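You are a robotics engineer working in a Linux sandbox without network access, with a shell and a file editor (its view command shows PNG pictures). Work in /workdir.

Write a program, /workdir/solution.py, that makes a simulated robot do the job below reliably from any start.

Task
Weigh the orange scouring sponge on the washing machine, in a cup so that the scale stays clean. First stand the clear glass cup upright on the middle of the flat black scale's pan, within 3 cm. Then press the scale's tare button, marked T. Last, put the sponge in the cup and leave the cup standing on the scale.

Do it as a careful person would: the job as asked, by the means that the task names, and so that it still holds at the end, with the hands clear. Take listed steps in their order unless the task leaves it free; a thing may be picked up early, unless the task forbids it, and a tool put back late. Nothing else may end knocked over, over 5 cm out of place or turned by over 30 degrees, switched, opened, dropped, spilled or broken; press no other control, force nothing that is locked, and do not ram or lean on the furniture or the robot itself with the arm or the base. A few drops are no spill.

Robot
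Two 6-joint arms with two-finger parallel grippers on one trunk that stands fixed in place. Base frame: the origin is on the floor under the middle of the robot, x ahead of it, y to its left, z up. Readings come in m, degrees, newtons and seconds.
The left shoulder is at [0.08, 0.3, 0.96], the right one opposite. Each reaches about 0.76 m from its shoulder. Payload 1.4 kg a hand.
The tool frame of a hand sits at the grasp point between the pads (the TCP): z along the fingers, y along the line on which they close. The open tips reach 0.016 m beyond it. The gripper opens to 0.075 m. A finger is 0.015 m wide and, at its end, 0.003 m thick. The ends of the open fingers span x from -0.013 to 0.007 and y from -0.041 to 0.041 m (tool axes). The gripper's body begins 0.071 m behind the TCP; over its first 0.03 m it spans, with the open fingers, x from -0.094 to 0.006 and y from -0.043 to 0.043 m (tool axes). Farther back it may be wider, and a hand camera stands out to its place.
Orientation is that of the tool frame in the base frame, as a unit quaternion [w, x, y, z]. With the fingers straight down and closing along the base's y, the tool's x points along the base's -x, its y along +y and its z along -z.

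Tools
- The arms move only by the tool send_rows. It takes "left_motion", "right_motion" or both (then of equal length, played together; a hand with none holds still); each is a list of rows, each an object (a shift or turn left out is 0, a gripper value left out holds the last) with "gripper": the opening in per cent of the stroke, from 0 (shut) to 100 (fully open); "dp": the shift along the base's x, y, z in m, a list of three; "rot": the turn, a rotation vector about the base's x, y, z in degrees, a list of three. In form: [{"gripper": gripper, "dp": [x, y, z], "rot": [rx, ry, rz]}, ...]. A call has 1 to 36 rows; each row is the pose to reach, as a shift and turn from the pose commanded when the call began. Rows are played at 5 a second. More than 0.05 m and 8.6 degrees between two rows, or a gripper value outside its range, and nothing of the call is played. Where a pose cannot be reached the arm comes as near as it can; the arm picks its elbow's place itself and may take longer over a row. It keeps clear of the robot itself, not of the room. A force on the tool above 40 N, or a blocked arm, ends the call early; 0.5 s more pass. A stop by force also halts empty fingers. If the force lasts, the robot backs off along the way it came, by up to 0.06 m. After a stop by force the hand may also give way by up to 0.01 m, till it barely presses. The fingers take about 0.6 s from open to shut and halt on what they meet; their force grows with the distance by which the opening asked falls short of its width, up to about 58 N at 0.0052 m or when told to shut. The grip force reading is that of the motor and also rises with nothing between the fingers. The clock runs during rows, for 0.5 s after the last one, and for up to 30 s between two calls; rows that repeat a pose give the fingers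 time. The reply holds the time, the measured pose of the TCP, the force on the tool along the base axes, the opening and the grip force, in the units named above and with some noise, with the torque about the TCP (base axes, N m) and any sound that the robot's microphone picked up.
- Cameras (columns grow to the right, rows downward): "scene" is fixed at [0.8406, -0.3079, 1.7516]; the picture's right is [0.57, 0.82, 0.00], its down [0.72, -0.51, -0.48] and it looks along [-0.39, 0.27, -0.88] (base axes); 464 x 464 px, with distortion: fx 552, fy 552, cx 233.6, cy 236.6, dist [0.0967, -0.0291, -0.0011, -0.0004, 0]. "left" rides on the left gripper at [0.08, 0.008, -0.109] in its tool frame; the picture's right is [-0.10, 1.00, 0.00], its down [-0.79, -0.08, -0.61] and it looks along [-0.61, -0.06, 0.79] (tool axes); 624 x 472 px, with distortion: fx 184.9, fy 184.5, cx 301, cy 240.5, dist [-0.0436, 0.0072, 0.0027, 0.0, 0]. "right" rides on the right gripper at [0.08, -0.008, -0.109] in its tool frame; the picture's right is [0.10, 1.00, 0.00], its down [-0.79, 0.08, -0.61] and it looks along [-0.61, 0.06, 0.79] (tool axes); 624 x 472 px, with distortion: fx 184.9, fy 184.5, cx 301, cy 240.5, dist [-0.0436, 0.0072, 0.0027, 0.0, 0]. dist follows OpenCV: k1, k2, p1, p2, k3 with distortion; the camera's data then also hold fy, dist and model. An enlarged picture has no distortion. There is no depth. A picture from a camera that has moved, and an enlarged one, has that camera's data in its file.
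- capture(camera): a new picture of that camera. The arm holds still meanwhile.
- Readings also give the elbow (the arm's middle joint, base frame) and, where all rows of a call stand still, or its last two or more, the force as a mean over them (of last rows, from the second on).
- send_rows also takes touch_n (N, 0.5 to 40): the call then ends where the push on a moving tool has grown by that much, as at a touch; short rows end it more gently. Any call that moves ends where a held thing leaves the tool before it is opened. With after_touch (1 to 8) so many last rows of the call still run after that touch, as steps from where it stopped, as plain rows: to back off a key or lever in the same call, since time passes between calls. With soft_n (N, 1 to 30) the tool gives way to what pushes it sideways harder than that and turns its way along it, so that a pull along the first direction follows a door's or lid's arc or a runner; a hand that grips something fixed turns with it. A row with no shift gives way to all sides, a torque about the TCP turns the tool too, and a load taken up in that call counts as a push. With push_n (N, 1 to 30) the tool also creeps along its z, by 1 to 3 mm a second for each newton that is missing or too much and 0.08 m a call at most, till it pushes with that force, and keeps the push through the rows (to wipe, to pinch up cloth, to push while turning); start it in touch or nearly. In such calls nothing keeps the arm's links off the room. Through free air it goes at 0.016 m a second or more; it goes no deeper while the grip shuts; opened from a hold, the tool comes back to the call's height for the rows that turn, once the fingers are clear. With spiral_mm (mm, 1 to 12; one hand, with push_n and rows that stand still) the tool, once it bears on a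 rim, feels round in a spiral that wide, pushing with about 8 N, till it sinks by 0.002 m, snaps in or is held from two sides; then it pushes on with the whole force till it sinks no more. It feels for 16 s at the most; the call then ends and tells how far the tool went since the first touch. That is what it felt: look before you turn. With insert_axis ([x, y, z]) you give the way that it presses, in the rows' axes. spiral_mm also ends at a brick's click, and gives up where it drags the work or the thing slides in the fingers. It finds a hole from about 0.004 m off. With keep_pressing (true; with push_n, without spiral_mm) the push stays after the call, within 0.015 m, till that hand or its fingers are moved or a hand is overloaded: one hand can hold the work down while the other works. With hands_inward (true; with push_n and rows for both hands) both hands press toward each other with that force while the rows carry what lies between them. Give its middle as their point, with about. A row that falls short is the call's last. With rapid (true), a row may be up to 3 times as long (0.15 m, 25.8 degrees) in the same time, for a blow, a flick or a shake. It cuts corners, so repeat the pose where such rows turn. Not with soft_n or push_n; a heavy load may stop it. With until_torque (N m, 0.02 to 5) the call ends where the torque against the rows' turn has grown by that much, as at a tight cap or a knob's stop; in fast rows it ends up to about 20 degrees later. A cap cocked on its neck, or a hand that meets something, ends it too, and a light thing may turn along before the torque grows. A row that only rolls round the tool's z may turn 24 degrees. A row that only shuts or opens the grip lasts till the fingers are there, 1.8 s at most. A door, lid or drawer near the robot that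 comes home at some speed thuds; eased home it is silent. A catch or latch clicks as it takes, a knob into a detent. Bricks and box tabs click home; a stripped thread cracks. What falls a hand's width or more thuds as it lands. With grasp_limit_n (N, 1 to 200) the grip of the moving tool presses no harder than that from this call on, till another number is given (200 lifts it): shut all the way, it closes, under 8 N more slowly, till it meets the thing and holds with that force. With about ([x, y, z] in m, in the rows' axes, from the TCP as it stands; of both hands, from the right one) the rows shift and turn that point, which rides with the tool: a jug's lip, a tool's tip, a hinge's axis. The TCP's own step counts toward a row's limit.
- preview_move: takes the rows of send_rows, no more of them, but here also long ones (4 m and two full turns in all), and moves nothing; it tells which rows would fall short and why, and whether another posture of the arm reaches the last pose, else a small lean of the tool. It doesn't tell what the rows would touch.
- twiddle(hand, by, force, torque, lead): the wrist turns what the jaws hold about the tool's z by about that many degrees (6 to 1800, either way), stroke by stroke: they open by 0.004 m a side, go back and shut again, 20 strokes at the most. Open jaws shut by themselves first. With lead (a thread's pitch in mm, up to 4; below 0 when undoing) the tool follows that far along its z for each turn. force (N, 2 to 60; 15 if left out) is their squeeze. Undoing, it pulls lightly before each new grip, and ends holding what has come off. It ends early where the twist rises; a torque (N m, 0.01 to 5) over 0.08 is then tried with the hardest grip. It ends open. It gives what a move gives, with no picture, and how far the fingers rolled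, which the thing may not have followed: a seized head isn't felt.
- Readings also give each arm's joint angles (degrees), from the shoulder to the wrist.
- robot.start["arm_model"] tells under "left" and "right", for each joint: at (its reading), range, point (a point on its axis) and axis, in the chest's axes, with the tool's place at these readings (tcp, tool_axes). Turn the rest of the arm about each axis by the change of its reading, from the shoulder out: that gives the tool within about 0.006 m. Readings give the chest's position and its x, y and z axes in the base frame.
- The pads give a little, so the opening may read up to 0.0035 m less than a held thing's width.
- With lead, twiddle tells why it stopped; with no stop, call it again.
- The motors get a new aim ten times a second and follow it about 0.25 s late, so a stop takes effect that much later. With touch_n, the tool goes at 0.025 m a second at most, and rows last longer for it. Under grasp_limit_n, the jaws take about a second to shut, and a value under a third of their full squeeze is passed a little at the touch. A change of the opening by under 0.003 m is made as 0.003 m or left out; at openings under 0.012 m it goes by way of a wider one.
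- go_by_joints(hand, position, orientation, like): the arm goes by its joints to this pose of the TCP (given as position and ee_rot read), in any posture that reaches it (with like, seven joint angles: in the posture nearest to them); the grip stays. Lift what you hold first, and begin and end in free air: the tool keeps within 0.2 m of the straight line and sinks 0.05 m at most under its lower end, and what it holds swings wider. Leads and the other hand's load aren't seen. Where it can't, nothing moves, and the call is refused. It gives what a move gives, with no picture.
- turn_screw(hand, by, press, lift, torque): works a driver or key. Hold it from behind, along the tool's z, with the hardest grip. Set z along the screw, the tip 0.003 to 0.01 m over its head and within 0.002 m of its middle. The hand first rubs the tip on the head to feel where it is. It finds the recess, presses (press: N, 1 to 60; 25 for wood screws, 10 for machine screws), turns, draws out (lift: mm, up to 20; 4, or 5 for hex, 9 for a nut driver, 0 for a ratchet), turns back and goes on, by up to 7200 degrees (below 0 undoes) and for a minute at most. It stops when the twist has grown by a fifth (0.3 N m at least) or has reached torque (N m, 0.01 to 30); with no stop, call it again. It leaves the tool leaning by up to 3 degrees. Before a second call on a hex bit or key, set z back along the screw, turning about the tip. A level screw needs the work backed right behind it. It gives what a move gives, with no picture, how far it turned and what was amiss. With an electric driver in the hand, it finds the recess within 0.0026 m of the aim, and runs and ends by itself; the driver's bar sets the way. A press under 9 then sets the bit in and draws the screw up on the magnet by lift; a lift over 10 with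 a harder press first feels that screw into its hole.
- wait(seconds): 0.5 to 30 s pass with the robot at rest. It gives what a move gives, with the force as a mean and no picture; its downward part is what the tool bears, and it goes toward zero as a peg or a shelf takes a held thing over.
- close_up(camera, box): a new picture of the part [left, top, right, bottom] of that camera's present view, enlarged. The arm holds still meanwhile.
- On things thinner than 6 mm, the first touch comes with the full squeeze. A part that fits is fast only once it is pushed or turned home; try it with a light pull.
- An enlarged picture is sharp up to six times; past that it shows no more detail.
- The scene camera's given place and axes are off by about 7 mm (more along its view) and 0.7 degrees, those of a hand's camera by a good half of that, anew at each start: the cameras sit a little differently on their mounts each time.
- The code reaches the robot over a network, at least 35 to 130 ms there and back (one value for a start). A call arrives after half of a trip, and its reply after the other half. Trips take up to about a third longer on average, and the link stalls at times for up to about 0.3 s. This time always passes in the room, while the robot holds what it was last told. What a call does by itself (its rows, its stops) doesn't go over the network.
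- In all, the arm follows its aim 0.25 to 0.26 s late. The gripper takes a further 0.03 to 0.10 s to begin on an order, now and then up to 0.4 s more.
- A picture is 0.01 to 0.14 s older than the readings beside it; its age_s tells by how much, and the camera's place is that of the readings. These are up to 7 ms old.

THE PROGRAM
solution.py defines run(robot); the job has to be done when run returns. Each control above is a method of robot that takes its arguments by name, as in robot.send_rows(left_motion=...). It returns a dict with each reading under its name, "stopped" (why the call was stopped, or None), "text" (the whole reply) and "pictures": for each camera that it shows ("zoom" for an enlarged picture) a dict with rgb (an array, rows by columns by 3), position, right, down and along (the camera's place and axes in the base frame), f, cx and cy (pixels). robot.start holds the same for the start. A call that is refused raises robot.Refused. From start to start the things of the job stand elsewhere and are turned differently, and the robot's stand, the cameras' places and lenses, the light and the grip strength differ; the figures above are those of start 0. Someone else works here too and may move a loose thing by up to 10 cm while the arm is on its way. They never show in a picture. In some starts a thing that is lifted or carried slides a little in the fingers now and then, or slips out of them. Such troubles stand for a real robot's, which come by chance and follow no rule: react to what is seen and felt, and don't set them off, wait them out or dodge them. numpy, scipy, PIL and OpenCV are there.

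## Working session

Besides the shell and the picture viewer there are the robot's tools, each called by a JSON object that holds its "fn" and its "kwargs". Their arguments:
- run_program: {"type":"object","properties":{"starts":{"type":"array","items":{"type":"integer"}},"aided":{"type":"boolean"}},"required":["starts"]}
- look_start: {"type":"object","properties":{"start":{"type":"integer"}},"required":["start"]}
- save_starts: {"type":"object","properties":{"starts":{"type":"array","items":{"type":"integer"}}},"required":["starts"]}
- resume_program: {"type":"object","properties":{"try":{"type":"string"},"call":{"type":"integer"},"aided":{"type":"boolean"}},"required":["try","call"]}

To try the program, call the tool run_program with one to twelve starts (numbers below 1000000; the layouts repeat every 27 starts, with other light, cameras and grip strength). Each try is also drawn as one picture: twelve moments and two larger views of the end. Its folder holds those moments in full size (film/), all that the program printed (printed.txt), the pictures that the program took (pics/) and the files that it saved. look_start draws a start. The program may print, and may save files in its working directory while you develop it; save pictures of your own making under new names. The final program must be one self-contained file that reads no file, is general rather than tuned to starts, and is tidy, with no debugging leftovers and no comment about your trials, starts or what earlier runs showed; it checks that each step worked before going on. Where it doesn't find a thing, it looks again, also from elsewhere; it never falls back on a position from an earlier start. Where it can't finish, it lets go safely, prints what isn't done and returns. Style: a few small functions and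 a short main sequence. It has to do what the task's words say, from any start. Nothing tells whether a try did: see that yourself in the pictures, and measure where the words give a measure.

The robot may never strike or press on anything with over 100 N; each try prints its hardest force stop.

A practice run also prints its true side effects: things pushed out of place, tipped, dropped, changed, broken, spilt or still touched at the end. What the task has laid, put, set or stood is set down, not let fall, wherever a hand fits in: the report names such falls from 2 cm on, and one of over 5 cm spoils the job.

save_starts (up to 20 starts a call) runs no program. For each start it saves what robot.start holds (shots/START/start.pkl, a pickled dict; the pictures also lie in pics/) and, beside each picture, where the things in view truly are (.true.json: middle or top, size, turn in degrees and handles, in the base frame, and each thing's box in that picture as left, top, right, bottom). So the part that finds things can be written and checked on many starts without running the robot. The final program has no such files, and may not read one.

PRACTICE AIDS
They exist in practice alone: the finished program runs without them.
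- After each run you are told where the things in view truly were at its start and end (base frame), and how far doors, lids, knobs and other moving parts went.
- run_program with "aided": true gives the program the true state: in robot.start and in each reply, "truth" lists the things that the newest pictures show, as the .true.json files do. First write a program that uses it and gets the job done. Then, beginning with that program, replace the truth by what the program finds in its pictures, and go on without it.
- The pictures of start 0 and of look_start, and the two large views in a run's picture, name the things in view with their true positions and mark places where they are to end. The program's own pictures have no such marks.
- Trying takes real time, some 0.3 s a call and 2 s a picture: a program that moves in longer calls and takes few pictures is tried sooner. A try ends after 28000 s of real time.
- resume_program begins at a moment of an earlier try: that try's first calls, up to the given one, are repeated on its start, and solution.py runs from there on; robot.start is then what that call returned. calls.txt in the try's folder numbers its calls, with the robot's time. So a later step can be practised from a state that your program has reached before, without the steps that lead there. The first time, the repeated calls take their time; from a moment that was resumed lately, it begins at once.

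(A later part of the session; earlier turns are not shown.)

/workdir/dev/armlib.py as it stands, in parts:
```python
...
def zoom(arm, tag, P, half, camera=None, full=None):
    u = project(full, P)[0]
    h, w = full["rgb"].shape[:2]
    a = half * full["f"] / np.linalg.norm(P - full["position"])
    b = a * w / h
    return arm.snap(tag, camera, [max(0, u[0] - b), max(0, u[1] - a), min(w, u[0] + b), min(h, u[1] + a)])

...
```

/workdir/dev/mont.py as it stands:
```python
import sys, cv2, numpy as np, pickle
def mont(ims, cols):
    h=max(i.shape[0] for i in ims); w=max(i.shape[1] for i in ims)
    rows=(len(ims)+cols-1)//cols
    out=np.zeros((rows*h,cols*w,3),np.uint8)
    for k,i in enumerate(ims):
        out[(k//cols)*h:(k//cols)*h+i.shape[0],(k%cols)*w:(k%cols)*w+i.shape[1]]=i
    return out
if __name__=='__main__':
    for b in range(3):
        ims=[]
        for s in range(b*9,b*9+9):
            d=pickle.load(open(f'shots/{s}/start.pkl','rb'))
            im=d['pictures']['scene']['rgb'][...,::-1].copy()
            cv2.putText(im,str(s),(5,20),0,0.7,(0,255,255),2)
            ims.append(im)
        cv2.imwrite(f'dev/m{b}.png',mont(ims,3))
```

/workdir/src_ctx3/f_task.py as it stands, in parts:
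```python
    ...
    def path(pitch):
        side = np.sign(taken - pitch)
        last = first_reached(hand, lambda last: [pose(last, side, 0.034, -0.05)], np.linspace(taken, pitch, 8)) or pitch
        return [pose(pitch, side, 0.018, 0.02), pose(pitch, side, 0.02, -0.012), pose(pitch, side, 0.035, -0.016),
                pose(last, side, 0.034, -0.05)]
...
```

{"fn": "run_program", "kwargs": {"starts": [336,337,338,339,340,341,342,343,344,345,346,347]}}

```text
start 336: the program ran to its end; ended at 148 s after 95 calls; force stops 0; side effects: none; picture: runs/081_start336/film.png
truly, at the start (base frame, m): tumbler middle [0.6, 0.469, 0.896], turned -13.0 degrees; kitchen scale pan top [0.528, 0.32, 0.868], turned -90.0 degrees; kitchen scale tare button middle [0.424, 0.265, 0.869], slid to -0.0 (shut 0.0, open 0.002); scouring sponge middle [0.534, 0.173, 0.884]; tumbler top [0.6, 0.469, 0.862], turned -13.0 degrees; washing machine programme dial middle [0.349, 0.305, 0.768], turned to 0.0 degrees (shut 0.0, open 300.0); kitchen scale middle [0.51, 0.32, 0.859], turned -90.0 degrees; detergent drawer middle [0.407, 0.503, 0.767], slid to -0.0 (shut 0.0, open 0.13); soap basket middle [0.535, 0.172, 0.88], turned -78.0 degrees; washing machine start button middle [0.353, 0.055, 0.776], slid to -0.0 (shut 0.0, open 0.004); hand soap bottle middle [0.58, 0.072, 0.922], turned -90.0 degrees; hand soap pump middle [0.58, 0.054, 1.025], slid to -0.0 (shut 0.0, open 0.013); washing powder box middle [0.667, 0.078, 0.956], turned -90.0 degrees; washing machine door middle [0.346, 0.304, 0.455], turned to -0.0 degrees (shut 0.0, open 92.0)
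truly, at the end (base frame, m): tumbler middle [0.53, 0.318, 0.914], turned -29.0 degrees; kitchen scale pan top [0.528, 0.32, 0.868], turned -90.0 degrees; kitchen scale tare button middle [0.424, 0.265, 0.869], slid to -0.0 (shut 0.0, open 0.002); scouring sponge middle [0.531, 0.317, 0.919]; tumbler top [0.53, 0.318, 0.88], turned -29.0 degrees; washing machine programme dial middle [0.349, 0.305, 0.768], turned to 0.0 degrees (shut 0.0, open 300.0); kitchen scale middle [0.51, 0.32, 0.859], turned -90.0 degrees; soap basket middle [0.535, 0.172, 0.88], turned -78.0 degrees; washing machine start button middle [0.353, 0.055, 0.776], slid to -0.0 (shut 0.0, open 0.004); detergent drawer middle [0.407, 0.503, 0.767], slid to -0.0 (shut 0.0, open 0.13); hand soap pump middle [0.58, 0.054, 1.025], slid to -0.0 (shut 0.0, open 0.013); hand soap bottle middle [0.58, 0.072, 0.922], turned -90.0 degrees
truly, parts that move: kitchen scale tare button slides from 0 (shut) to 2 (open) mm: -0 at the start, -0 to 2 on the way, -0 at the end; washing machine programme dial turns from 0 (shut) to 300 (open) degrees: 0 at the start, 0 to 0 on the way, 0 at the end; detergent drawer slides from 0 (shut) to 130 (open) mm: -0 at the start, -0 to -0 on the way, -0 at the end; washing machine start button slides from 0 (shut) to 4 (open) mm: -0 at the start, -0 to -0 on the way, -0 at the end; hand soap pump slides from 0 (shut) to 13 (open) mm: -0 at the start, -0 to -0 on the way, -0 at the end; washing machine door turns from 0 (shut) to 92 (open) degrees: -0 at the start, -0 to -0 on the way, -0 at the end
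Done: the sponge is in the glass on the tared scale.

start 337: the program ran to its end; ended at 146 s after 98 calls; force stops 0; side effects: none; picture: runs/081_start337/film.png
truly, at the start (base frame, m): tumbler middle [0.499, 0.45, 0.896], turned -105.0 degrees; kitchen scale pan top [0.528, 0.27, 0.868], turned -90.0 degrees; kitchen scale tare button middle [0.424, 0.215, 0.869], slid to -0.0 (shut 0.0, open 0.002); scouring sponge middle [0.534, 0.123, 0.884]; tumbler top [0.499, 0.45, 0.862], turned -105.0 degrees; kitchen scale middle [0.51, 0.27, 0.859], turned -90.0 degrees; washing machine programme dial middle [0.349, 0.255, 0.768], turned to 0.0 degrees (shut 0.0, open 300.0); detergent drawer middle [0.407, 0.453, 0.767], slid to -0.0 (shut 0.0, open 0.13); soap basket middle [0.535, 0.122, 0.88], turned -78.0 degrees; washing machine start button middle [0.353, 0.005, 0.776], slid to -0.0 (shut 0.0, open 0.004); hand soap bottle middle [0.58, 0.022, 0.922], turned -90.0 degrees; hand soap pump middle [0.58, 0.004, 1.025], slid to -0.0 (shut 0.0, open 0.013); washing powder box middle [0.667, 0.028, 0.956], turned -90.0 degrees; washing machine door middle [0.346, 0.254, 0.455], turned to -0.0 degrees (shut 0.0, open 92.0)
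truly, at the end (base frame, m): tumbler middle [0.525, 0.266, 0.914], turned -124.0 degrees; kitchen scale pan top [0.528, 0.27, 0.868], turned -90.0 degrees; kitchen scale tare button middle [0.424, 0.215, 0.869], slid to -0.0 (shut 0.0, open 0.002); scouring sponge middle [0.525, 0.265, 0.926]; tumbler top [0.525, 0.266, 0.88], turned -124.0 degrees; washing machine programme dial middle [0.349, 0.255, 0.768], turned to 0.0 degrees (shut 0.0, open 300.0); kitchen scale middle [0.51, 0.27, 0.859], turned -90.0 degrees; detergent drawer middle [0.407, 0.453, 0.767], slid to -0.0 (shut 0.0, open 0.13); soap basket middle [0.535, 0.122, 0.88], turned -78.0 degrees; washing machine start button middle [0.353, 0.005, 0.776], slid to -0.0 (shut 0.0, open 0.004); hand soap bottle middle [0.58, 0.022, 0.922], turned -90.0 degrees; hand soap pump middle [0.58, 0.004, 1.025], slid to -0.0 (shut 0.0, open 0.013)
truly, parts that move: kitchen scale tare button slides from 0 (shut) to 2 (open) mm: -0 at the start, -0 to 2 on the way, -0 at the end; washing machine programme dial turns from 0 (shut) to 300 (open) degrees: 0 at the start, 0 to 0 on the way, 0 at the end; detergent drawer slides from 0 (shut) to 130 (open) mm: -0 at the start, -0 to -0 on the way, -0 at the end; washing machine start button slides from 0 (shut) to 4 (open) mm: -0 at the start, -0 to -0 on the way, -0 at the end; hand soap pump slides from 0 (shut) to 13 (open) mm: -0 at the start, -0 to -0 on the way, -0 at the end; washing machine door turns from 0 (shut) to 92 (open) degrees: -0 at the start, -0 to -0 on the way, -0 at the end
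Done: the sponge is in the glass on the tared scale.

start 338: the program ran to its end; ended at 316 s after 209 calls; force stops 0; side effects: none; picture: runs/081_start338/film.png
truly, at the start (base frame, m): tumbler middle [0.623, 0.391, 0.896], turned -64.0 degrees; kitchen scale pan top [0.678, 0.17, 0.868], turned -90.0 degrees; kitchen scale tare button middle [0.574, 0.115, 0.869], slid to -0.0 (shut 0.0, open 0.002); scouring sponge middle [0.684, 0.023, 0.884]; tumbler top [0.623, 0.391, 0.862], turned -64.0 degrees; detergent drawer middle [0.557, 0.353, 0.767], slid to -0.0 (shut 0.0, open 0.13); washing machine programme dial middle [0.499, 0.155, 0.768], turned to 0.0 degrees (shut 0.0, open 300.0); washing machine start button middle [0.503, -0.095, 0.776], slid to -0.0 (shut 0.0, open 0.004); kitchen scale middle [0.66, 0.17, 0.859], turned -90.0 degrees; soap basket middle [0.685, 0.022, 0.88], turned -78.0 degrees; hand soap bottle middle [0.73, -0.078, 0.922], turned -90.0 degrees; hand soap pump middle [0.73, -0.096, 1.025], slid to -0.0 (shut 0.0, open 0.013)
truly, at the end (base frame, m): tumbler middle [0.682, 0.17, 0.914], turned -83.0 degrees; kitchen scale pan top [0.678, 0.17, 0.868], turned -90.0 degrees; kitchen scale tare button middle [0.574, 0.115, 0.869], slid to -0.0 (shut 0.0, open 0.002); scouring sponge middle [0.682, 0.17, 0.916]; tumbler top [0.682, 0.17, 0.88], turned -83.0 degrees; washing machine programme dial middle [0.499, 0.155, 0.768], turned to 0.0 degrees (shut 0.0, open 300.0); detergent drawer middle [0.557, 0.353, 0.767], slid to -0.0 (shut 0.0, open 0.13); washing machine start button middle [0.503, -0.095, 0.776], slid to -0.0 (shut 0.0, open 0.004); kitchen scale middle [0.66, 0.17, 0.859],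 turned -90.0 degrees
truly, parts that move: kitchen scale tare button slides from 0 (shut) to 2 (open) mm: -0 at the start, -0 to 2 on the way, -0 at the end; detergent drawer slides from 0 (shut) to 130 (open) mm: -0 at the start, -0 to -0 on the way, -0 at the end; washing machine programme dial turns from 0 (shut) to 300 (open) degrees: 0 at the start, 0 to 0 on the way, 0 at the end; washing machine start button slides from 0 (shut) to 4 (open) mm: -0 at the start, -0 to -0 on the way, -0 at the end; hand soap pump slides from 0 (shut) to 13 (open) mm: -0 at the start, -0 to -0 on the way, -0 at the end; washing machine door turns from 0 (shut) to 92 (open) degrees: -0 at the start, -0 to -0 on the way, -0 at the end
Done: the sponge is in the glass on the tared scale.

start 339: the program ran to its end; ended at 158 s after 106 calls; force stops 0; side effects: none; picture: runs/081_start339/film.png
truly, at the start (base frame, m): tumbler middle [0.515, 0.544, 0.896], turned 149.0 degrees; kitchen scale pan top [0.578, 0.32, 0.868], turned -90.0 degrees; kitchen scale tare button middle [0.474, 0.265, 0.869], slid to -0.0 (shut 0.0, open 0.002); scouring sponge middle [0.584, 0.173, 0.884]; tumbler top [0.515, 0.544, 0.862], turned 149.0 degrees; washing machine programme dial middle [0.399, 0.305, 0.768], turned to 0.0 degrees (shut 0.0, open 300.0); kitchen scale middle [0.56, 0.32, 0.859], turned -90.0 degrees; soap basket middle [0.585, 0.172, 0.88], turned -78.0 degrees; detergent drawer middle [0.457, 0.503, 0.767], slid to -0.0 (shut 0.0, open 0.13); washing machine start button middle [0.403, 0.055, 0.776], slid to -0.0 (shut 0.0, open 0.004); hand soap bottle middle [0.63, 0.072, 0.922], turned -90.0 degrees; hand soap pump middle [0.63, 0.054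, 1.025], slid to -0.0 (shut 0.0, open 0.013); washing powder box middle [0.717, 0.078, 0.956], turned -90.0 degrees; washing machine door middle [0.396, 0.304, 0.455], turned to -0.0 degrees (shut 0.0, open 92.0)
truly, at the end (base frame, m): tumbler middle [0.581, 0.317, 0.914], turned 119.0 degrees; kitchen scale pan top [0.578, 0.32, 0.868], turned -90.0 degrees; kitchen scale tare button middle [0.474, 0.265, 0.869], slid to -0.0 (shut 0.0, open 0.002); scouring sponge middle [0.581, 0.317, 0.921]; tumbler top [0.581, 0.317, 0.88], turned 119.0 degrees; washing machine programme dial middle [0.399, 0.305, 0.768], turned to 0.0 degrees (shut 0.0, open 300.0); kitchen scale middle [0.56, 0.32, 0.859], turned -90.0 degrees; washing machine start button middle [0.403, 0.055, 0.776], slid to -0.0 (shut 0.0, open 0.004); detergent drawer middle [0.457, 0.503, 0.767], slid to -0.0 (shut 0.0, open 0.13); soap basket middle [0.585, 0.172, 0.88], turned -78.0 degrees; hand soap pump middle [0.63, 0.054, 1.025], slid to -0.0 (shut 0.0, open 0.013)
truly, parts that move: kitchen scale tare button slides from 0 (shut) to 2 (open) mm: -0 at the start, -0 to 2 on the way, -0 at the end; washing machine programme dial turns from 0 (shut) to 300 (open) degrees: 0 at the start, 0 to 0 on the way, 0 at the end; detergent drawer slides from 0 (shut) to 130 (open) mm: -0 at the start, -0 to -0 on the way, -0 at the end; washing machine start button slides from 0 (shut) to 4 (open) mm: -0 at the start, -0 to -0 on the way, -0 at the end; hand soap pump slides from 0 (shut) to 13 (open) mm: -0 at the start, -0 to -0 on the way, -0 at the end; washing machine door turns from 0 (shut) to 92 (open) degrees: -0 at the start, -0 to -0 on the way, -0 at the end
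Done: the sponge is in the glass on the tared scale.

start 340: the program ran to its end; ended at 152 s after 99 calls; force stops 0; side effects: none; picture: runs/081_start340/film.png
truly, at the start (base frame, m): tumbler middle [0.591, 0.476, 0.896], turned -40.0 degrees; kitchen scale pan top [0.528, 0.32, 0.868], turned -90.0 degrees; kitchen scale tare button middle [0.424, 0.265, 0.869], slid to -0.0 (shut 0.0, open 0.002); scouring sponge middle [0.534, 0.173, 0.884]; tumbler top [0.591, 0.476, 0.862], turned -40.0 degrees; kitchen scale middle [0.51, 0.32, 0.859], turned -90.0 degrees; washing machine programme dial middle [0.349, 0.305, 0.768], turned to 0.0 degrees (shut 0.0, open 300.0); soap basket middle [0.535, 0.172, 0.88], turned -78.0 degrees; detergent drawer middle [0.407, 0.503, 0.767], slid to -0.0 (shut 0.0, open 0.13); washing machine start button middle [0.353, 0.055, 0.776], slid to -0.0 (shut 0.0, open 0.004); hand soap bottle middle [0.58, 0.072, 0.922], turned -90.0 degrees; hand soap pump middle [0.58, 0.054, 1.025], slid to -0.0 (shut 0.0, open 0.013); washing powder box middle [0.667, 0.078, 0.956], turned -90.0 degrees; washing machine door middle [0.346, 0.304, 0.455], turned to -0.0 degrees (shut 0.0, open 92.0); rag box middle [0.815, 0.165, 0.951], turned -90.0 degrees
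truly, at the end (base frame, m): tumbler middle [0.536, 0.32, 0.914], turned -58.0 degrees; kitchen scale pan top [0.528, 0.32, 0.868], turned -90.0 degrees; kitchen scale tare button middle [0.424, 0.265, 0.869], slid to -0.0 (shut 0.0, open 0.002); scouring sponge middle [0.536, 0.32, 0.924]; tumbler top [0.536, 0.32, 0.88], turned -58.0 degrees; washing machine programme dial middle [0.349, 0.305, 0.768], turned to 0.0 degrees (shut 0.0, open 300.0); kitchen scale middle [0.51, 0.32, 0.859], turned -90.0 degrees; soap basket middle [0.535, 0.172, 0.88], turned -78.0 degrees; washing machine start button middle [0.353, 0.055, 0.776], slid to -0.0 (shut 0.0, open 0.004); detergent drawer middle [0.407, 0.503, 0.767], slid to -0.0 (shut 0.0, open 0.13); hand soap pump middle [0.58, 0.054, 1.025], slid to -0.0 (shut 0.0, open 0.013); hand soap bottle middle [0.58, 0.072, 0.922], turned -90.0 degrees
truly, parts that move: kitchen scale tare button slides from 0 (shut) to 2 (open) mm: -0 at the start, -0 to 2 on the way, -0 at the end; washing machine programme dial turns from 0 (shut) to 300 (open) degrees: 0 at the start, 0 to 0 on the way, 0 at the end; detergent drawer slides from 0 (shut) to 130 (open) mm: -0 at the start, -0 to -0 on the way, -0 at the end; washing machine start button slides from 0 (shut) to 4 (open) mm: -0 at the start, -0 to -0 on the way, -0 at the end; hand soap pump slides from 0 (shut) to 13 (open) mm: -0 at the start, -0 to -0 on the way, -0 at the end; washing machine door turns from 0 (shut) to 92 (open) degrees: -0 at the start, -0 to -0 on the way, -0 at the end
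Done: the sponge is in the glass on the tared scale.

start 341: the program ran to its end; ended at 195 s after 129 calls; force stops 0; side effects: none; picture: runs/081_start341/film.png
truly, at the start (base frame, m): tumbler middle [0.759, 0.02, 0.896], turned -12.0 degrees; kitchen scale pan top [0.6, -0.147, 0.868], turned -135.0 degrees; kitchen scale tare button middle [0.487, -0.112, 0.869], slid to -0.0 (shut 0.0, open 0.002); scouring sponge middle [0.5, -0.255, 0.884]; tumbler top [0.759, 0.02, 0.862], turned -12.0 degrees; hand soap bottle middle [0.461, -0.359, 0.922], turned -135.0 degrees; soap basket middle [0.5, -0.257, 0.88], turned -123.0 degrees; hand soap pump middle [0.448, -0.372, 1.025], slid to -0.0 (shut 0.0, open 0.013); washing powder box middle [0.527, -0.416, 0.956], turned -135.0 degrees; kitchen scale middle [0.587, -0.134, 0.859], turned -135.0 degrees; washing machine programme dial middle [0.463, -0.031, 0.768], turned to 0.0 degrees (shut 0.0, open 300.0); rag box middle [0.693, -0.46, 0.951], turned -135.0 degrees; detergent drawer middle [0.644, 0.068, 0.767], slid to -0.0 (shut 0.0, open 0.13)
truly, at the end (base frame, m): tumbler middle [0.603, -0.149, 0.914], turned -31.0 degrees; kitchen scale pan top [0.6, -0.147, 0.868], turned -135.0 degrees; kitchen scale tare button middle [0.487, -0.112, 0.869], slid to -0.0 (shut 0.0, open 0.002); scouring sponge middle [0.602, -0.147, 0.922]; tumbler top [0.603, -0.149, 0.88], turned -31.0 degrees; hand soap pump middle [0.448, -0.372, 1.025], slid to -0.0 (shut 0.0, open 0.013); hand soap bottle middle [0.461, -0.359, 0.922], turned -135.0 degrees; washing machine start button middle [0.288, -0.211, 0.776], slid to -0.0 (shut 0.0, open 0.004); soap basket middle [0.5, -0.257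, 0.88], turned -123.0 degrees; washing powder box middle [0.527, -0.416, 0.956], turned -135.0 degrees; kitchen scale middle [0.587, -0.134, 0.859], turned -135.0 degrees; washing machine programme dial middle [0.463, -0.031, 0.768], turned to 0.0 degrees (shut 0.0, open 300.0)
truly, parts that move: kitchen scale tare button slides from 0 (shut) to 2 (open) mm: -0 at the start, -0 to 2 on the way, -0 at the end; hand soap pump slides from 0 (shut) to 13 (open) mm: -0 at the start, -0 to -0 on the way, -0 at the end; washing machine programme dial turns from 0 (shut) to 300 (open) degrees: 0 at the start, 0 to 0 on the way, 0 at the end; detergent drawer slides from 0 (shut) to 130 (open) mm: -0 at the start, -0 to -0 on the way, -0 at the end; washing machine door turns from 0 (shut) to 92 (open) degrees: -0 at the start, -0 to -0 on the way, -0 at the end; washing machine start button slides from 0 (shut) to 4 (open) mm: -0 at the start, -0 to -0 on the way, -0 at the end
Done: the sponge is in the glass on the tared scale.

start 342: the program ran to its end; ended at 293 s after 172 calls; force stops 0; side effects: none; picture: runs/081_start342/film.png
truly, at the start (base frame, m): tumbler middle [0.793, -0.047, 0.896], turned -177.0 degrees; kitchen scale pan top [0.6, -0.147, 0.868], turned -135.0 degrees; kitchen scale tare button middle [0.487, -0.112, 0.869], slid to -0.0 (shut 0.0, open 0.002); scouring sponge middle [0.5, -0.255, 0.884]; tumbler top [0.793, -0.047, 0.862], turned -177.0 degrees; washing machine start button middle [0.288, -0.211, 0.776], slid to -0.0 (shut 0.0, open 0.004); hand soap bottle middle [0.461, -0.359, 0.922], turned -135.0 degrees; soap basket middle [0.5, -0.257, 0.88], turned -123.0 degrees; hand soap pump middle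 [0.448, -0.372, 1.025], slid to -0.0 (shut 0.0, open 0.013); washing powder box middle [0.527, -0.416, 0.956], turned -135.0 degrees; kitchen scale middle [0.587, -0.134, 0.859], turned -135.0 degrees; washing machine programme dial middle [0.463, -0.031, 0.768], turned to 0.0 degrees (shut 0.0, open 300.0); rag box middle [0.693, -0.46, 0.951], turned -135.0 degrees; detergent drawer middle [0.644, 0.068, 0.767], slid to -0.0 (shut 0.0, open 0.13)
truly, at the end (base frame, m): tumbler middle [0.603, -0.148, 0.914], turned 112.0 degrees; kitchen scale pan top [0.6, -0.147, 0.868], turned -135.0 degrees; kitchen scale tare button middle [0.487, -0.112, 0.869], slid to -0.0 (shut 0.0, open 0.002); scouring sponge middle [0.603, -0.148, 0.919]; tumbler top [0.603, -0.148, 0.88], turned 112.0 degrees; hand soap pump middle [0.448, -0.372, 1.025], slid to -0.0 (shut 0.0, open 0.013); hand soap bottle middle [0.461, -0.359, 0.922], turned -135.0 degrees; washing machine start button middle [0.288, -0.211, 0.776], slid to -0.0 (shut 0.0, open 0.004); soap basket middle [0.5, -0.257, 0.88], turned -123.0 degrees; washing powder box middle [0.527, -0.416, 0.956], turned -135.0 degrees; kitchen scale middle [0.587, -0.134, 0.859], turned -135.0 degrees; washing machine programme dial middle [0.463, -0.031, 0.768], turned to 0.0 degrees (shut 0.0, open 300.0)
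truly, parts that move: kitchen scale tare button slides from 0 (shut) to 2 (open) mm: -0 at the start, -0 to 2 on the way, -0 at the end; washing machine start button slides from 0 (shut) to 4 (open) mm: -0 at the start, -0 to -0 on the way, -0 at the end; hand soap pump slides from 0 (shut) to 13 (open) mm: -0 at the start, -0 to -0 on the way, -0 at the end; washing machine programme dial turns from 0 (shut) to 300 (open) degrees: 0 at the start, 0 to 0 on the way, 0 at the end; detergent drawer slides from 0 (shut) to 130 (open) mm: -0 at the start, -0 to -0 on the way, -0 at the end; washing machine door turns from 0 (shut) to 92 (open) degrees: -0 at the start, -0 to -0 on the way, -0 at the end
Done: the sponge is in the glass on the tared scale.

start 343: the program ran to its end; ended at 161 s after 101 calls; force stops 0; side effects: none; picture: runs/081_start343/film.png
truly, at the start (base frame, m): tumbler middle [0.684, 0.404, 0.896], turned -1.0 degrees; kitchen scale pan top [0.628, 0.22, 0.868], turned -90.0 degrees; kitchen scale tare button middle [0.524, 0.165, 0.869], slid to -0.0 (shut 0.0, open 0.002); scouring sponge middle [0.634, 0.073, 0.884]; tumbler top [0.684, 0.404, 0.862], turned -1.0 degrees; washing machine programme dial middle [0.449, 0.205, 0.768], turned to 0.0 degrees (shut 0.0, open 300.0); detergent drawer middle [0.507, 0.403, 0.767], slid to -0.0 (shut 0.0, open 0.13); kitchen scale middle [0.61, 0.22, 0.859], turned -90.0 degrees; washing machine start button middle [0.453, -0.045, 0.776], slid to -0.0 (shut 0.0, open 0.004); soap basket middle [0.635, 0.072, 0.88], turned -78.0 degrees; hand soap bottle middle [0.68, -0.028, 0.922], turned -90.0 degrees; hand soap pump middle [0.68, -0.046, 1.025], slid to -0.0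 (shut 0.0, open 0.013); washing machine door middle [0.446, 0.204, 0.455], turned to -0.0 degrees (shut 0.0, open 92.0)
truly, at the end (base frame, m): tumbler middle [0.636, 0.218, 0.914], turned -17.0 degrees; kitchen scale pan top [0.628, 0.22, 0.868], turned -90.0 degrees; kitchen scale tare button middle [0.524, 0.165, 0.869], slid to -0.0 (shut 0.0, open 0.002); scouring sponge middle [0.636, 0.217, 0.92]; tumbler top [0.636, 0.218, 0.88], turned -17.0 degrees; washing machine programme dial middle [0.449, 0.205, 0.768], turned to 0.0 degrees (shut 0.0, open 300.0); detergent drawer middle [0.507, 0.403, 0.767], slid to -0.0 (shut 0.0, open 0.13); kitchen scale middle [0.61, 0.22, 0.859], turned -90.0 degrees; washing machine start button middle [0.453, -0.045, 0.776], slid to -0.0 (shut 0.0, open 0.004)
truly, parts that move: kitchen scale tare button slides from 0 (shut) to 2 (open) mm: -0 at the start, -0 to 2 on the way, -0 at the end; washing machine programme dial turns from 0 (shut) to 300 (open) degrees: 0 at the start, 0 to 0 on the way, 0 at the end; detergent drawer slides from 0 (shut) to 130 (open) mm: -0 at the start, -0 to -0 on the way, -0 at the end; washing machine start button slides from 0 (shut) to 4 (open) mm: -0 at the start, -0 to -0 on the way, -0 at the end; hand soap pump slides from 0 (shut) to 13 (open) mm: -0 at the start, -0 to -0 on the way, -0 at the end; washing machine door turns from 0 (shut) to 92 (open) degrees: -0 at the start, -0 to -0 on the way, -0 at the end
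Done: the sponge is in the glass on the tared scale.

start 344: the program ran to its end; ended at 170 s after 113 calls; force stops 0; side effects: none; picture: runs/081_start344/film.png
truly, at the start (base frame, m): tumbler middle [0.687, 0.018, 0.896], turned 176.0 degrees; kitchen scale pan top [0.6, -0.147, 0.868], turned -135.0 degrees; kitchen scale tare button middle [0.487, -0.112, 0.869], slid to -0.0 (shut 0.0, open 0.002); scouring sponge middle [0.5, -0.255, 0.884]; tumbler top [0.687, 0.018, 0.862], turned 176.0 degrees; washing machine start button middle [0.288, -0.211, 0.776], slid to -0.0 (shut 0.0, open 0.004); hand soap bottle middle [0.461, -0.359, 0.922], turned -135.0 degrees; soap basket middle [0.5, -0.257, 0.88], turned -123.0 degrees; hand soap pump middle [0.448, -0.372, 1.025], slid to -0.0 (shut 0.0, open 0.013); washing powder box middle [0.527, -0.416, 0.956], turned -135.0 degrees; kitchen scale middle [0.587, -0.134, 0.859], turned -135.0 degrees; washing machine programme dial middle [0.463, -0.031, 0.768], turned to 0.0 degrees (shut 0.0, open 300.0); rag box middle [0.693, -0.46, 0.951], turned -135.0 degrees; detergent drawer middle [0.644, 0.068, 0.767], slid to -0.0 (shut 0.0, open 0.13)
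truly, at the end (base frame, m): tumbler middle [0.603, -0.147, 0.914], turned 144.0 degrees; kitchen scale pan top [0.6, -0.147, 0.868], turned -135.0 degrees; kitchen scale tare button middle [0.487, -0.112, 0.869], slid to -0.0 (shut 0.0, open 0.002); scouring sponge middle [0.603, -0.145, 0.925]; tumbler top [0.603, -0.147, 0.88], turned 144.0 degrees; hand soap pump middle [0.448, -0.372, 1.025], slid to -0.0 (shut 0.0, open 0.013); hand soap bottle middle [0.461, -0.359, 0.922], turned -135.0 degrees; washing machine start button middle [0.288, -0.211, 0.776], slid to -0.0 (shut 0.0, open 0.004); soap basket middle [0.5, -0.257, 0.88], turned -123.0 degrees; washing powder box middle [0.527, -0.416, 0.956], turned -135.0 degrees; kitchen scale middle [0.587, -0.134, 0.859], turned -135.0 degrees; washing machine programme dial middle [0.463, -0.031, 0.768], turned to 0.0 degrees (shut 0.0, open 300.0)
truly, parts that move: kitchen scale tare button slides from 0 (shut) to 2 (open) mm: -0 at the start, -0 to 2 on the way, -0 at the end; washing machine start button slides from 0 (shut) to 4 (open) mm: -0 at the start, -0 to -0 on the way, -0 at the end; hand soap pump slides from 0 (shut) to 13 (open) mm: -0 at the start, -0 to -0 on the way, -0 at the end; washing machine programme dial turns from 0 (shut) to 300 (open) degrees: 0 at the start, 0 to 0 on the way, 0 at the end; detergent drawer slides from 0 (shut) to 130 (open) mm: -0 at the start, -0 to -0 on the way, -0 at the end; washing machine door turns from 0 (shut) to 92 (open) degrees: -0 at the start, -0 to -0 on the way, -0 at the end
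Done: the sponge is in the glass on the tared scale.

start 345: the program ran to its end; ended at 337 s after 243 calls; force stops 0; side effects: none; picture: runs/081_start345/film.png
truly, at the start (base frame, m): tumbler middle [0.725, 0.088, 0.896], turned 62.0 degrees; kitchen scale pan top [0.635, -0.112, 0.868], turned -135.0 degrees; kitchen scale tare button middle [0.523, -0.077, 0.869], slid to -0.0 (shut 0.0, open 0.002); scouring sponge middle [0.535, -0.22, 0.884]; tumbler top [0.725, 0.088, 0.862], turned 62.0 degrees; washing machine start button middle [0.324, -0.175, 0.776], slid to -0.0 (shut 0.0, open 0.004); hand soap bottle middle [0.496, -0.324, 0.922], turned -135.0 degrees; hand soap pump middle [0.484, -0.337, 1.025], slid to -0.0 (shut 0.0, open 0.013); soap basket middle [0.535, -0.221, 0.88], turned -123.0 degrees; washing powder box middle [0.562, -0.381, 0.956], turned -135.0 degrees; washing machine programme dial middle [0.498, 0.004, 0.768], turned to 0.0 degrees (shut 0.0, open 300.0); detergent drawer middle [0.679, 0.103, 0.767], slid to -0.0 (shut 0.0, open 0.13); kitchen scale middle [0.622, -0.099, 0.859], turned -135.0 degrees; rag box middle [0.728, -0.424, 0.951], turned -135.0 degrees
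truly, at the end (base frame, m): tumbler middle [0.643, -0.112, 0.914], turned 35.0 degrees; kitchen scale pan top [0.635, -0.112, 0.868], turned -135.0 degrees; kitchen scale tare button middle [0.522, -0.078, 0.869], slid to -0.0 (shut 0.0, open 0.002); scouring sponge middle [0.643, -0.112, 0.92]; tumbler top [0.643, -0.112, 0.88], turned 35.0 degrees; hand soap pump middle [0.484, -0.337, 1.025], slid to -0.0 (shut 0.0, open 0.013); hand soap bottle middle [0.496, -0.324, 0.922], turned -135.0 degrees; washing machine start button middle [0.324, -0.175, 0.776], slid to -0.0 (shut 0.0, open 0.004); washing powder box middle [0.562, -0.381, 0.956], turned -135.0 degrees; soap basket middle [0.535, -0.221, 0.88], turned -123.0 degrees; kitchen scale middle [0.622, -0.099, 0.859], turned -135.0 degrees
truly, parts that move: kitchen scale tare button slides from 0 (shut) to 2 (open) mm: -0 at the start, -0 to 2 on the way, -0 at the end; washing machine start button slides from 0 (shut) to 4 (open) mm: -0 at the start, -0 to -0 on the way, -0 at the end; hand soap pump slides from 0 (shut) to 13 (open) mm: -0 at the start, -0 to -0 on the way, -0 at the end; washing machine programme dial turns from 0 (shut) to 300 (open) degrees: 0 at the start, 0 to 0 on the way, 0 at the end; detergent drawer slides from 0 (shut) to 130 (open) mm: -0 at the start, -0 to -0 on the way, -0 at the end; washing machine door turns from 0 (shut) to 92 (open) degrees: -0 at the start, -0 to -0 on the way, -0 at the end
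Done: the sponge is in the glass on the tared scale.

start 346: the program ran to its end; ended at 195 s after 130 calls; force stops 0; side effects: none; picture: runs/081_start346/film.png
truly, at the start (base frame, m): tumbler middle [0.692, 0.019, 0.896], turned 143.0 degrees; kitchen scale pan top [0.6, -0.147, 0.868], turned -135.0 degrees; kitchen scale tare button middle [0.487, -0.112, 0.869], slid to -0.0 (shut 0.0, open 0.002); scouring sponge middle [0.5, -0.255, 0.884]; tumbler top [0.692, 0.019, 0.862], turned 143.0 degrees; washing machine start button middle [0.288, -0.211, 0.776], slid to -0.0 (shut 0.0, open 0.004); hand soap bottle middle [0.461, -0.359, 0.922], turned -135.0 degrees; soap basket middle [0.5, -0.257, 0.88], turned -123.0 degrees; washing powder box middle [0.527, -0.416, 0.956], turned -135.0 degrees; kitchen scale middle [0.587, -0.134, 0.859], turned -135.0 degrees; washing machine programme dial middle [0.463, -0.031, 0.768], turned to 0.0 degrees (shut 0.0, open 300.0); rag box middle [0.693, -0.46, 0.951], turned -135.0 degrees; detergent drawer middle [0.644, 0.068, 0.767], slid to -0.0 (shut 0.0, open 0.13)
truly, at the end (base frame, m): tumbler middle [0.601, -0.146, 0.914], turned 130.0 degrees; kitchen scale pan top [0.6, -0.147, 0.868], turned -135.0 degrees; kitchen scale tare button middle [0.487, -0.112, 0.869], slid to -0.0 (shut 0.0, open 0.002); scouring sponge middle [0.601, -0.146, 0.924]; tumbler top [0.601, -0.146, 0.88], turned 130.0 degrees; hand soap pump middle [0.448, -0.372, 1.025], slid to -0.0 (shut 0.0, open 0.013); washing machine start button middle [0.288, -0.211, 0.776], slid to -0.0 (shut 0.0, open 0.004); hand soap bottle middle [0.461, -0.359, 0.922], turned -135.0 degrees; soap basket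 middle [0.5, -0.257, 0.88], turned -123.0 degrees; washing powder box middle [0.527, -0.416, 0.956], turned -135.0 degrees; kitchen scale middle [0.587, -0.134, 0.859], turned -135.0 degrees; washing machine programme dial middle [0.463, -0.031, 0.768], turned to 0.0 degrees (shut 0.0, open 300.0)
truly, parts that move: kitchen scale tare button slides from 0 (shut) to 2 (open) mm: -0 at the start, -0 to 2 on the way, -0 at the end; washing machine start button slides from 0 (shut) to 4 (open) mm: -0 at the start, -0 to -0 on the way, -0 at the end; washing machine programme dial turns from 0 (shut) to 300 (open) degrees: 0 at the start, 0 to 0 on the way, 0 at the end; detergent drawer slides from 0 (shut) to 130 (open) mm: -0 at the start, -0 to -0 on the way, -0 at the end; hand soap pump slides from 0 (shut) to 13 (open) mm: -0 at the start, -0 to -0 on the way, -0 at the end; washing machine door turns from 0 (shut) to 92 (open) degrees: -0 at the start, -0 to -0 on the way, -0 at the end
Done: the sponge is in the glass on the tared scale.

start 347: the program ran to its end; ended at 153 s after 98 calls; force stops 0; side effects: none; picture: runs/081_start347/film.png
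truly, at the start (base frame, m): tumbler middle [0.505, 0.481, 0.896], turned -126.0 degrees; kitchen scale pan top [0.528, 0.27, 0.868], turned -90.0 degrees; kitchen scale tare button middle [0.424, 0.215, 0.869], slid to -0.0 (shut 0.0, open 0.002); scouring sponge middle [0.534, 0.123, 0.884]; tumbler top [0.505, 0.481, 0.862], turned -126.0 degrees; washing machine programme dial middle [0.349, 0.255, 0.768], turned to 0.0 degrees (shut 0.0, open 300.0); kitchen scale middle [0.51, 0.27, 0.859], turned -90.0 degrees; detergent drawer middle [0.407, 0.453, 0.767], slid to -0.0 (shut 0.0, open 0.13); soap basket middle [0.535, 0.122, 0.88], turned -78.0 degrees; washing machine start button middle [0.353, 0.005, 0.776], slid to -0.0 (shut 0.0, open 0.004); hand soap bottle middle [0.58, 0.022, 0.922], turned -90.0 degrees; hand soap pump middle [0.58, 0.004, 1.025], slid to -0.0 (shut 0.0, open 0.013); washing powder box middle [0.667, 0.028, 0.956], turned -90.0 degrees; washing machine door middle [0.346, 0.254, 0.455], turned to -0.0 degrees (shut 0.0, open 92.0)
truly, at the end (base frame, m): tumbler middle [0.529, 0.267, 0.914], turned -153.0 degrees; kitchen scale pan top [0.528, 0.27, 0.868], turned -90.0 degrees; kitchen scale tare button middle [0.424, 0.215, 0.869], slid to -0.0 (shut 0.0, open 0.002); scouring sponge middle [0.529, 0.265, 0.925]; tumbler top [0.529, 0.267, 0.88], turned -153.0 degrees; washing machine programme dial middle [0.349, 0.255, 0.768], turned to 0.0 degrees (shut 0.0, open 300.0); kitchen scale middle [0.51, 0.27, 0.859], turned -90.0 degrees; detergent drawer middle [0.407, 0.453, 0.767], slid to -0.0 (shut 0.0, open 0.13); soap basket middle [0.535, 0.122, 0.88], turned -78.0 degrees; washing machine start button middle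 [0.353, 0.005, 0.776], slid to -0.0 (shut 0.0, open 0.004); hand soap bottle middle [0.58, 0.022, 0.922], turned -90.0 degrees; hand soap pump middle [0.58, 0.004, 1.025], slid to -0.0 (shut 0.0, open 0.013)
truly, parts that move: kitchen scale tare button slides from 0 (shut) to 2 (open) mm: -0 at the start, -0 to 2 on the way, -0 at the end; washing machine programme dial turns from 0 (shut) to 300 (open) degrees: 0 at the start, 0 to 0 on the way, 0 at the end; detergent drawer slides from 0 (shut) to 130 (open) mm: -0 at the start, -0 to -0 on the way, -0 at the end; washing machine start button slides from 0 (shut) to 4 (open) mm: -0 at the start, -0 to -0 on the way, -0 at the end; hand soap pump slides from 0 (shut) to 13 (open) mm: -0 at the start, -0 to -0 on the way, -0 at the end; washing machine door turns from 0 (shut) to 92 (open) degrees: -0 at the start, -0 to -0 on the way, -0 at the end
Done: the sponge is in the glass on the tared scale.
```

```bash
cd /workdir && cmp solution.py final_081.py && cmp solution.py runs/081_start347/solution.py && python3 - <<'E'
import glob,os,sys,cv2,numpy as np
sys.path.insert(0,'dev')
from mont import mont
def load(f,tag,S):
    im=cv2.imread(f); im=(255*(im/255.)**0.75).astype(np.uint8)
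    im=cv2.resize(im,(S,int(S*.76)),interpolation=cv2.INTER_AREA)
    cv2.putText(im,tag,(4,int(S*.76)-8),0,0.55,(0,255,255),2); return im
def hand(s):
    return [f for f in sorted(glob.glob(f'runs/081_start{s}/pics/*.png')) if f.endswith(('left.png','right.png')) and not os.path.basename(f).startswith('000')]
ims=[]
for s in range(336,348):
    ims+=[load(hand(s)[-2],str(s),300),load(sorted(glob.glob(f'runs/081_start{s}/pics/*zoom.png'))[-1],str(s),300)]
cv2.imwrite('dev/m1.png',mont(ims,6))
for s in range(336,348): print(s,len(hand(s)),[os.path.basename(f)[:3] for f in hand(s)])
for name,ss in (('m2',(338,342,341)),('m3',(345,346,344))):
    ims=[]
    for s in ss: ims+=[load(f,f'{s}/{os.path.basename(f)[:3]}',270) for f in hand(s)[1:]]
    cv2.imwrite(f'dev/{name}.png',mont(ims,7))
E
```

```text
336 9 ['008', '014', '026', '036', '042', '051', '090', '109', '114']
337 9 ['008', '013', '026', '036', '042', '052', '091', '113', '117']
338 17 ['008', '015', '023', '039', '049', '055', '063', '105', '125', '143', '162', '180', '198', '215', '228', '237', '241']
339 9 ['008', '024', '036', '046', '052', '062', '102', '121', '125']
340 9 ['008', '014', '031', '041', '047', '058', '092', '114', '118']
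341 10 ['007', '012', '054', '069', '079', '085', '093', '127', '148', '152']
342 11 ['007', '012', '081', '117', '130', '139', '144', '151', '179', '196', '200']
343 9 ['008', '014', '028', '038', '044', '055', '095', '116', '121']
344 11 ['007', '012', '027', '037', '050', '060', '066', '075', '111', '129', '134']
345 14 ['008', '013', '053', '090', '125', '158', '192', '205', '213', '219', '226', '254', '272', '277']
346 10 ['007', '012', '056', '070', '080', '086', '096', '129', '149', '153']
347 9 ['008', '013', '026', '036', '042', '051', '093', '113', '117']
```

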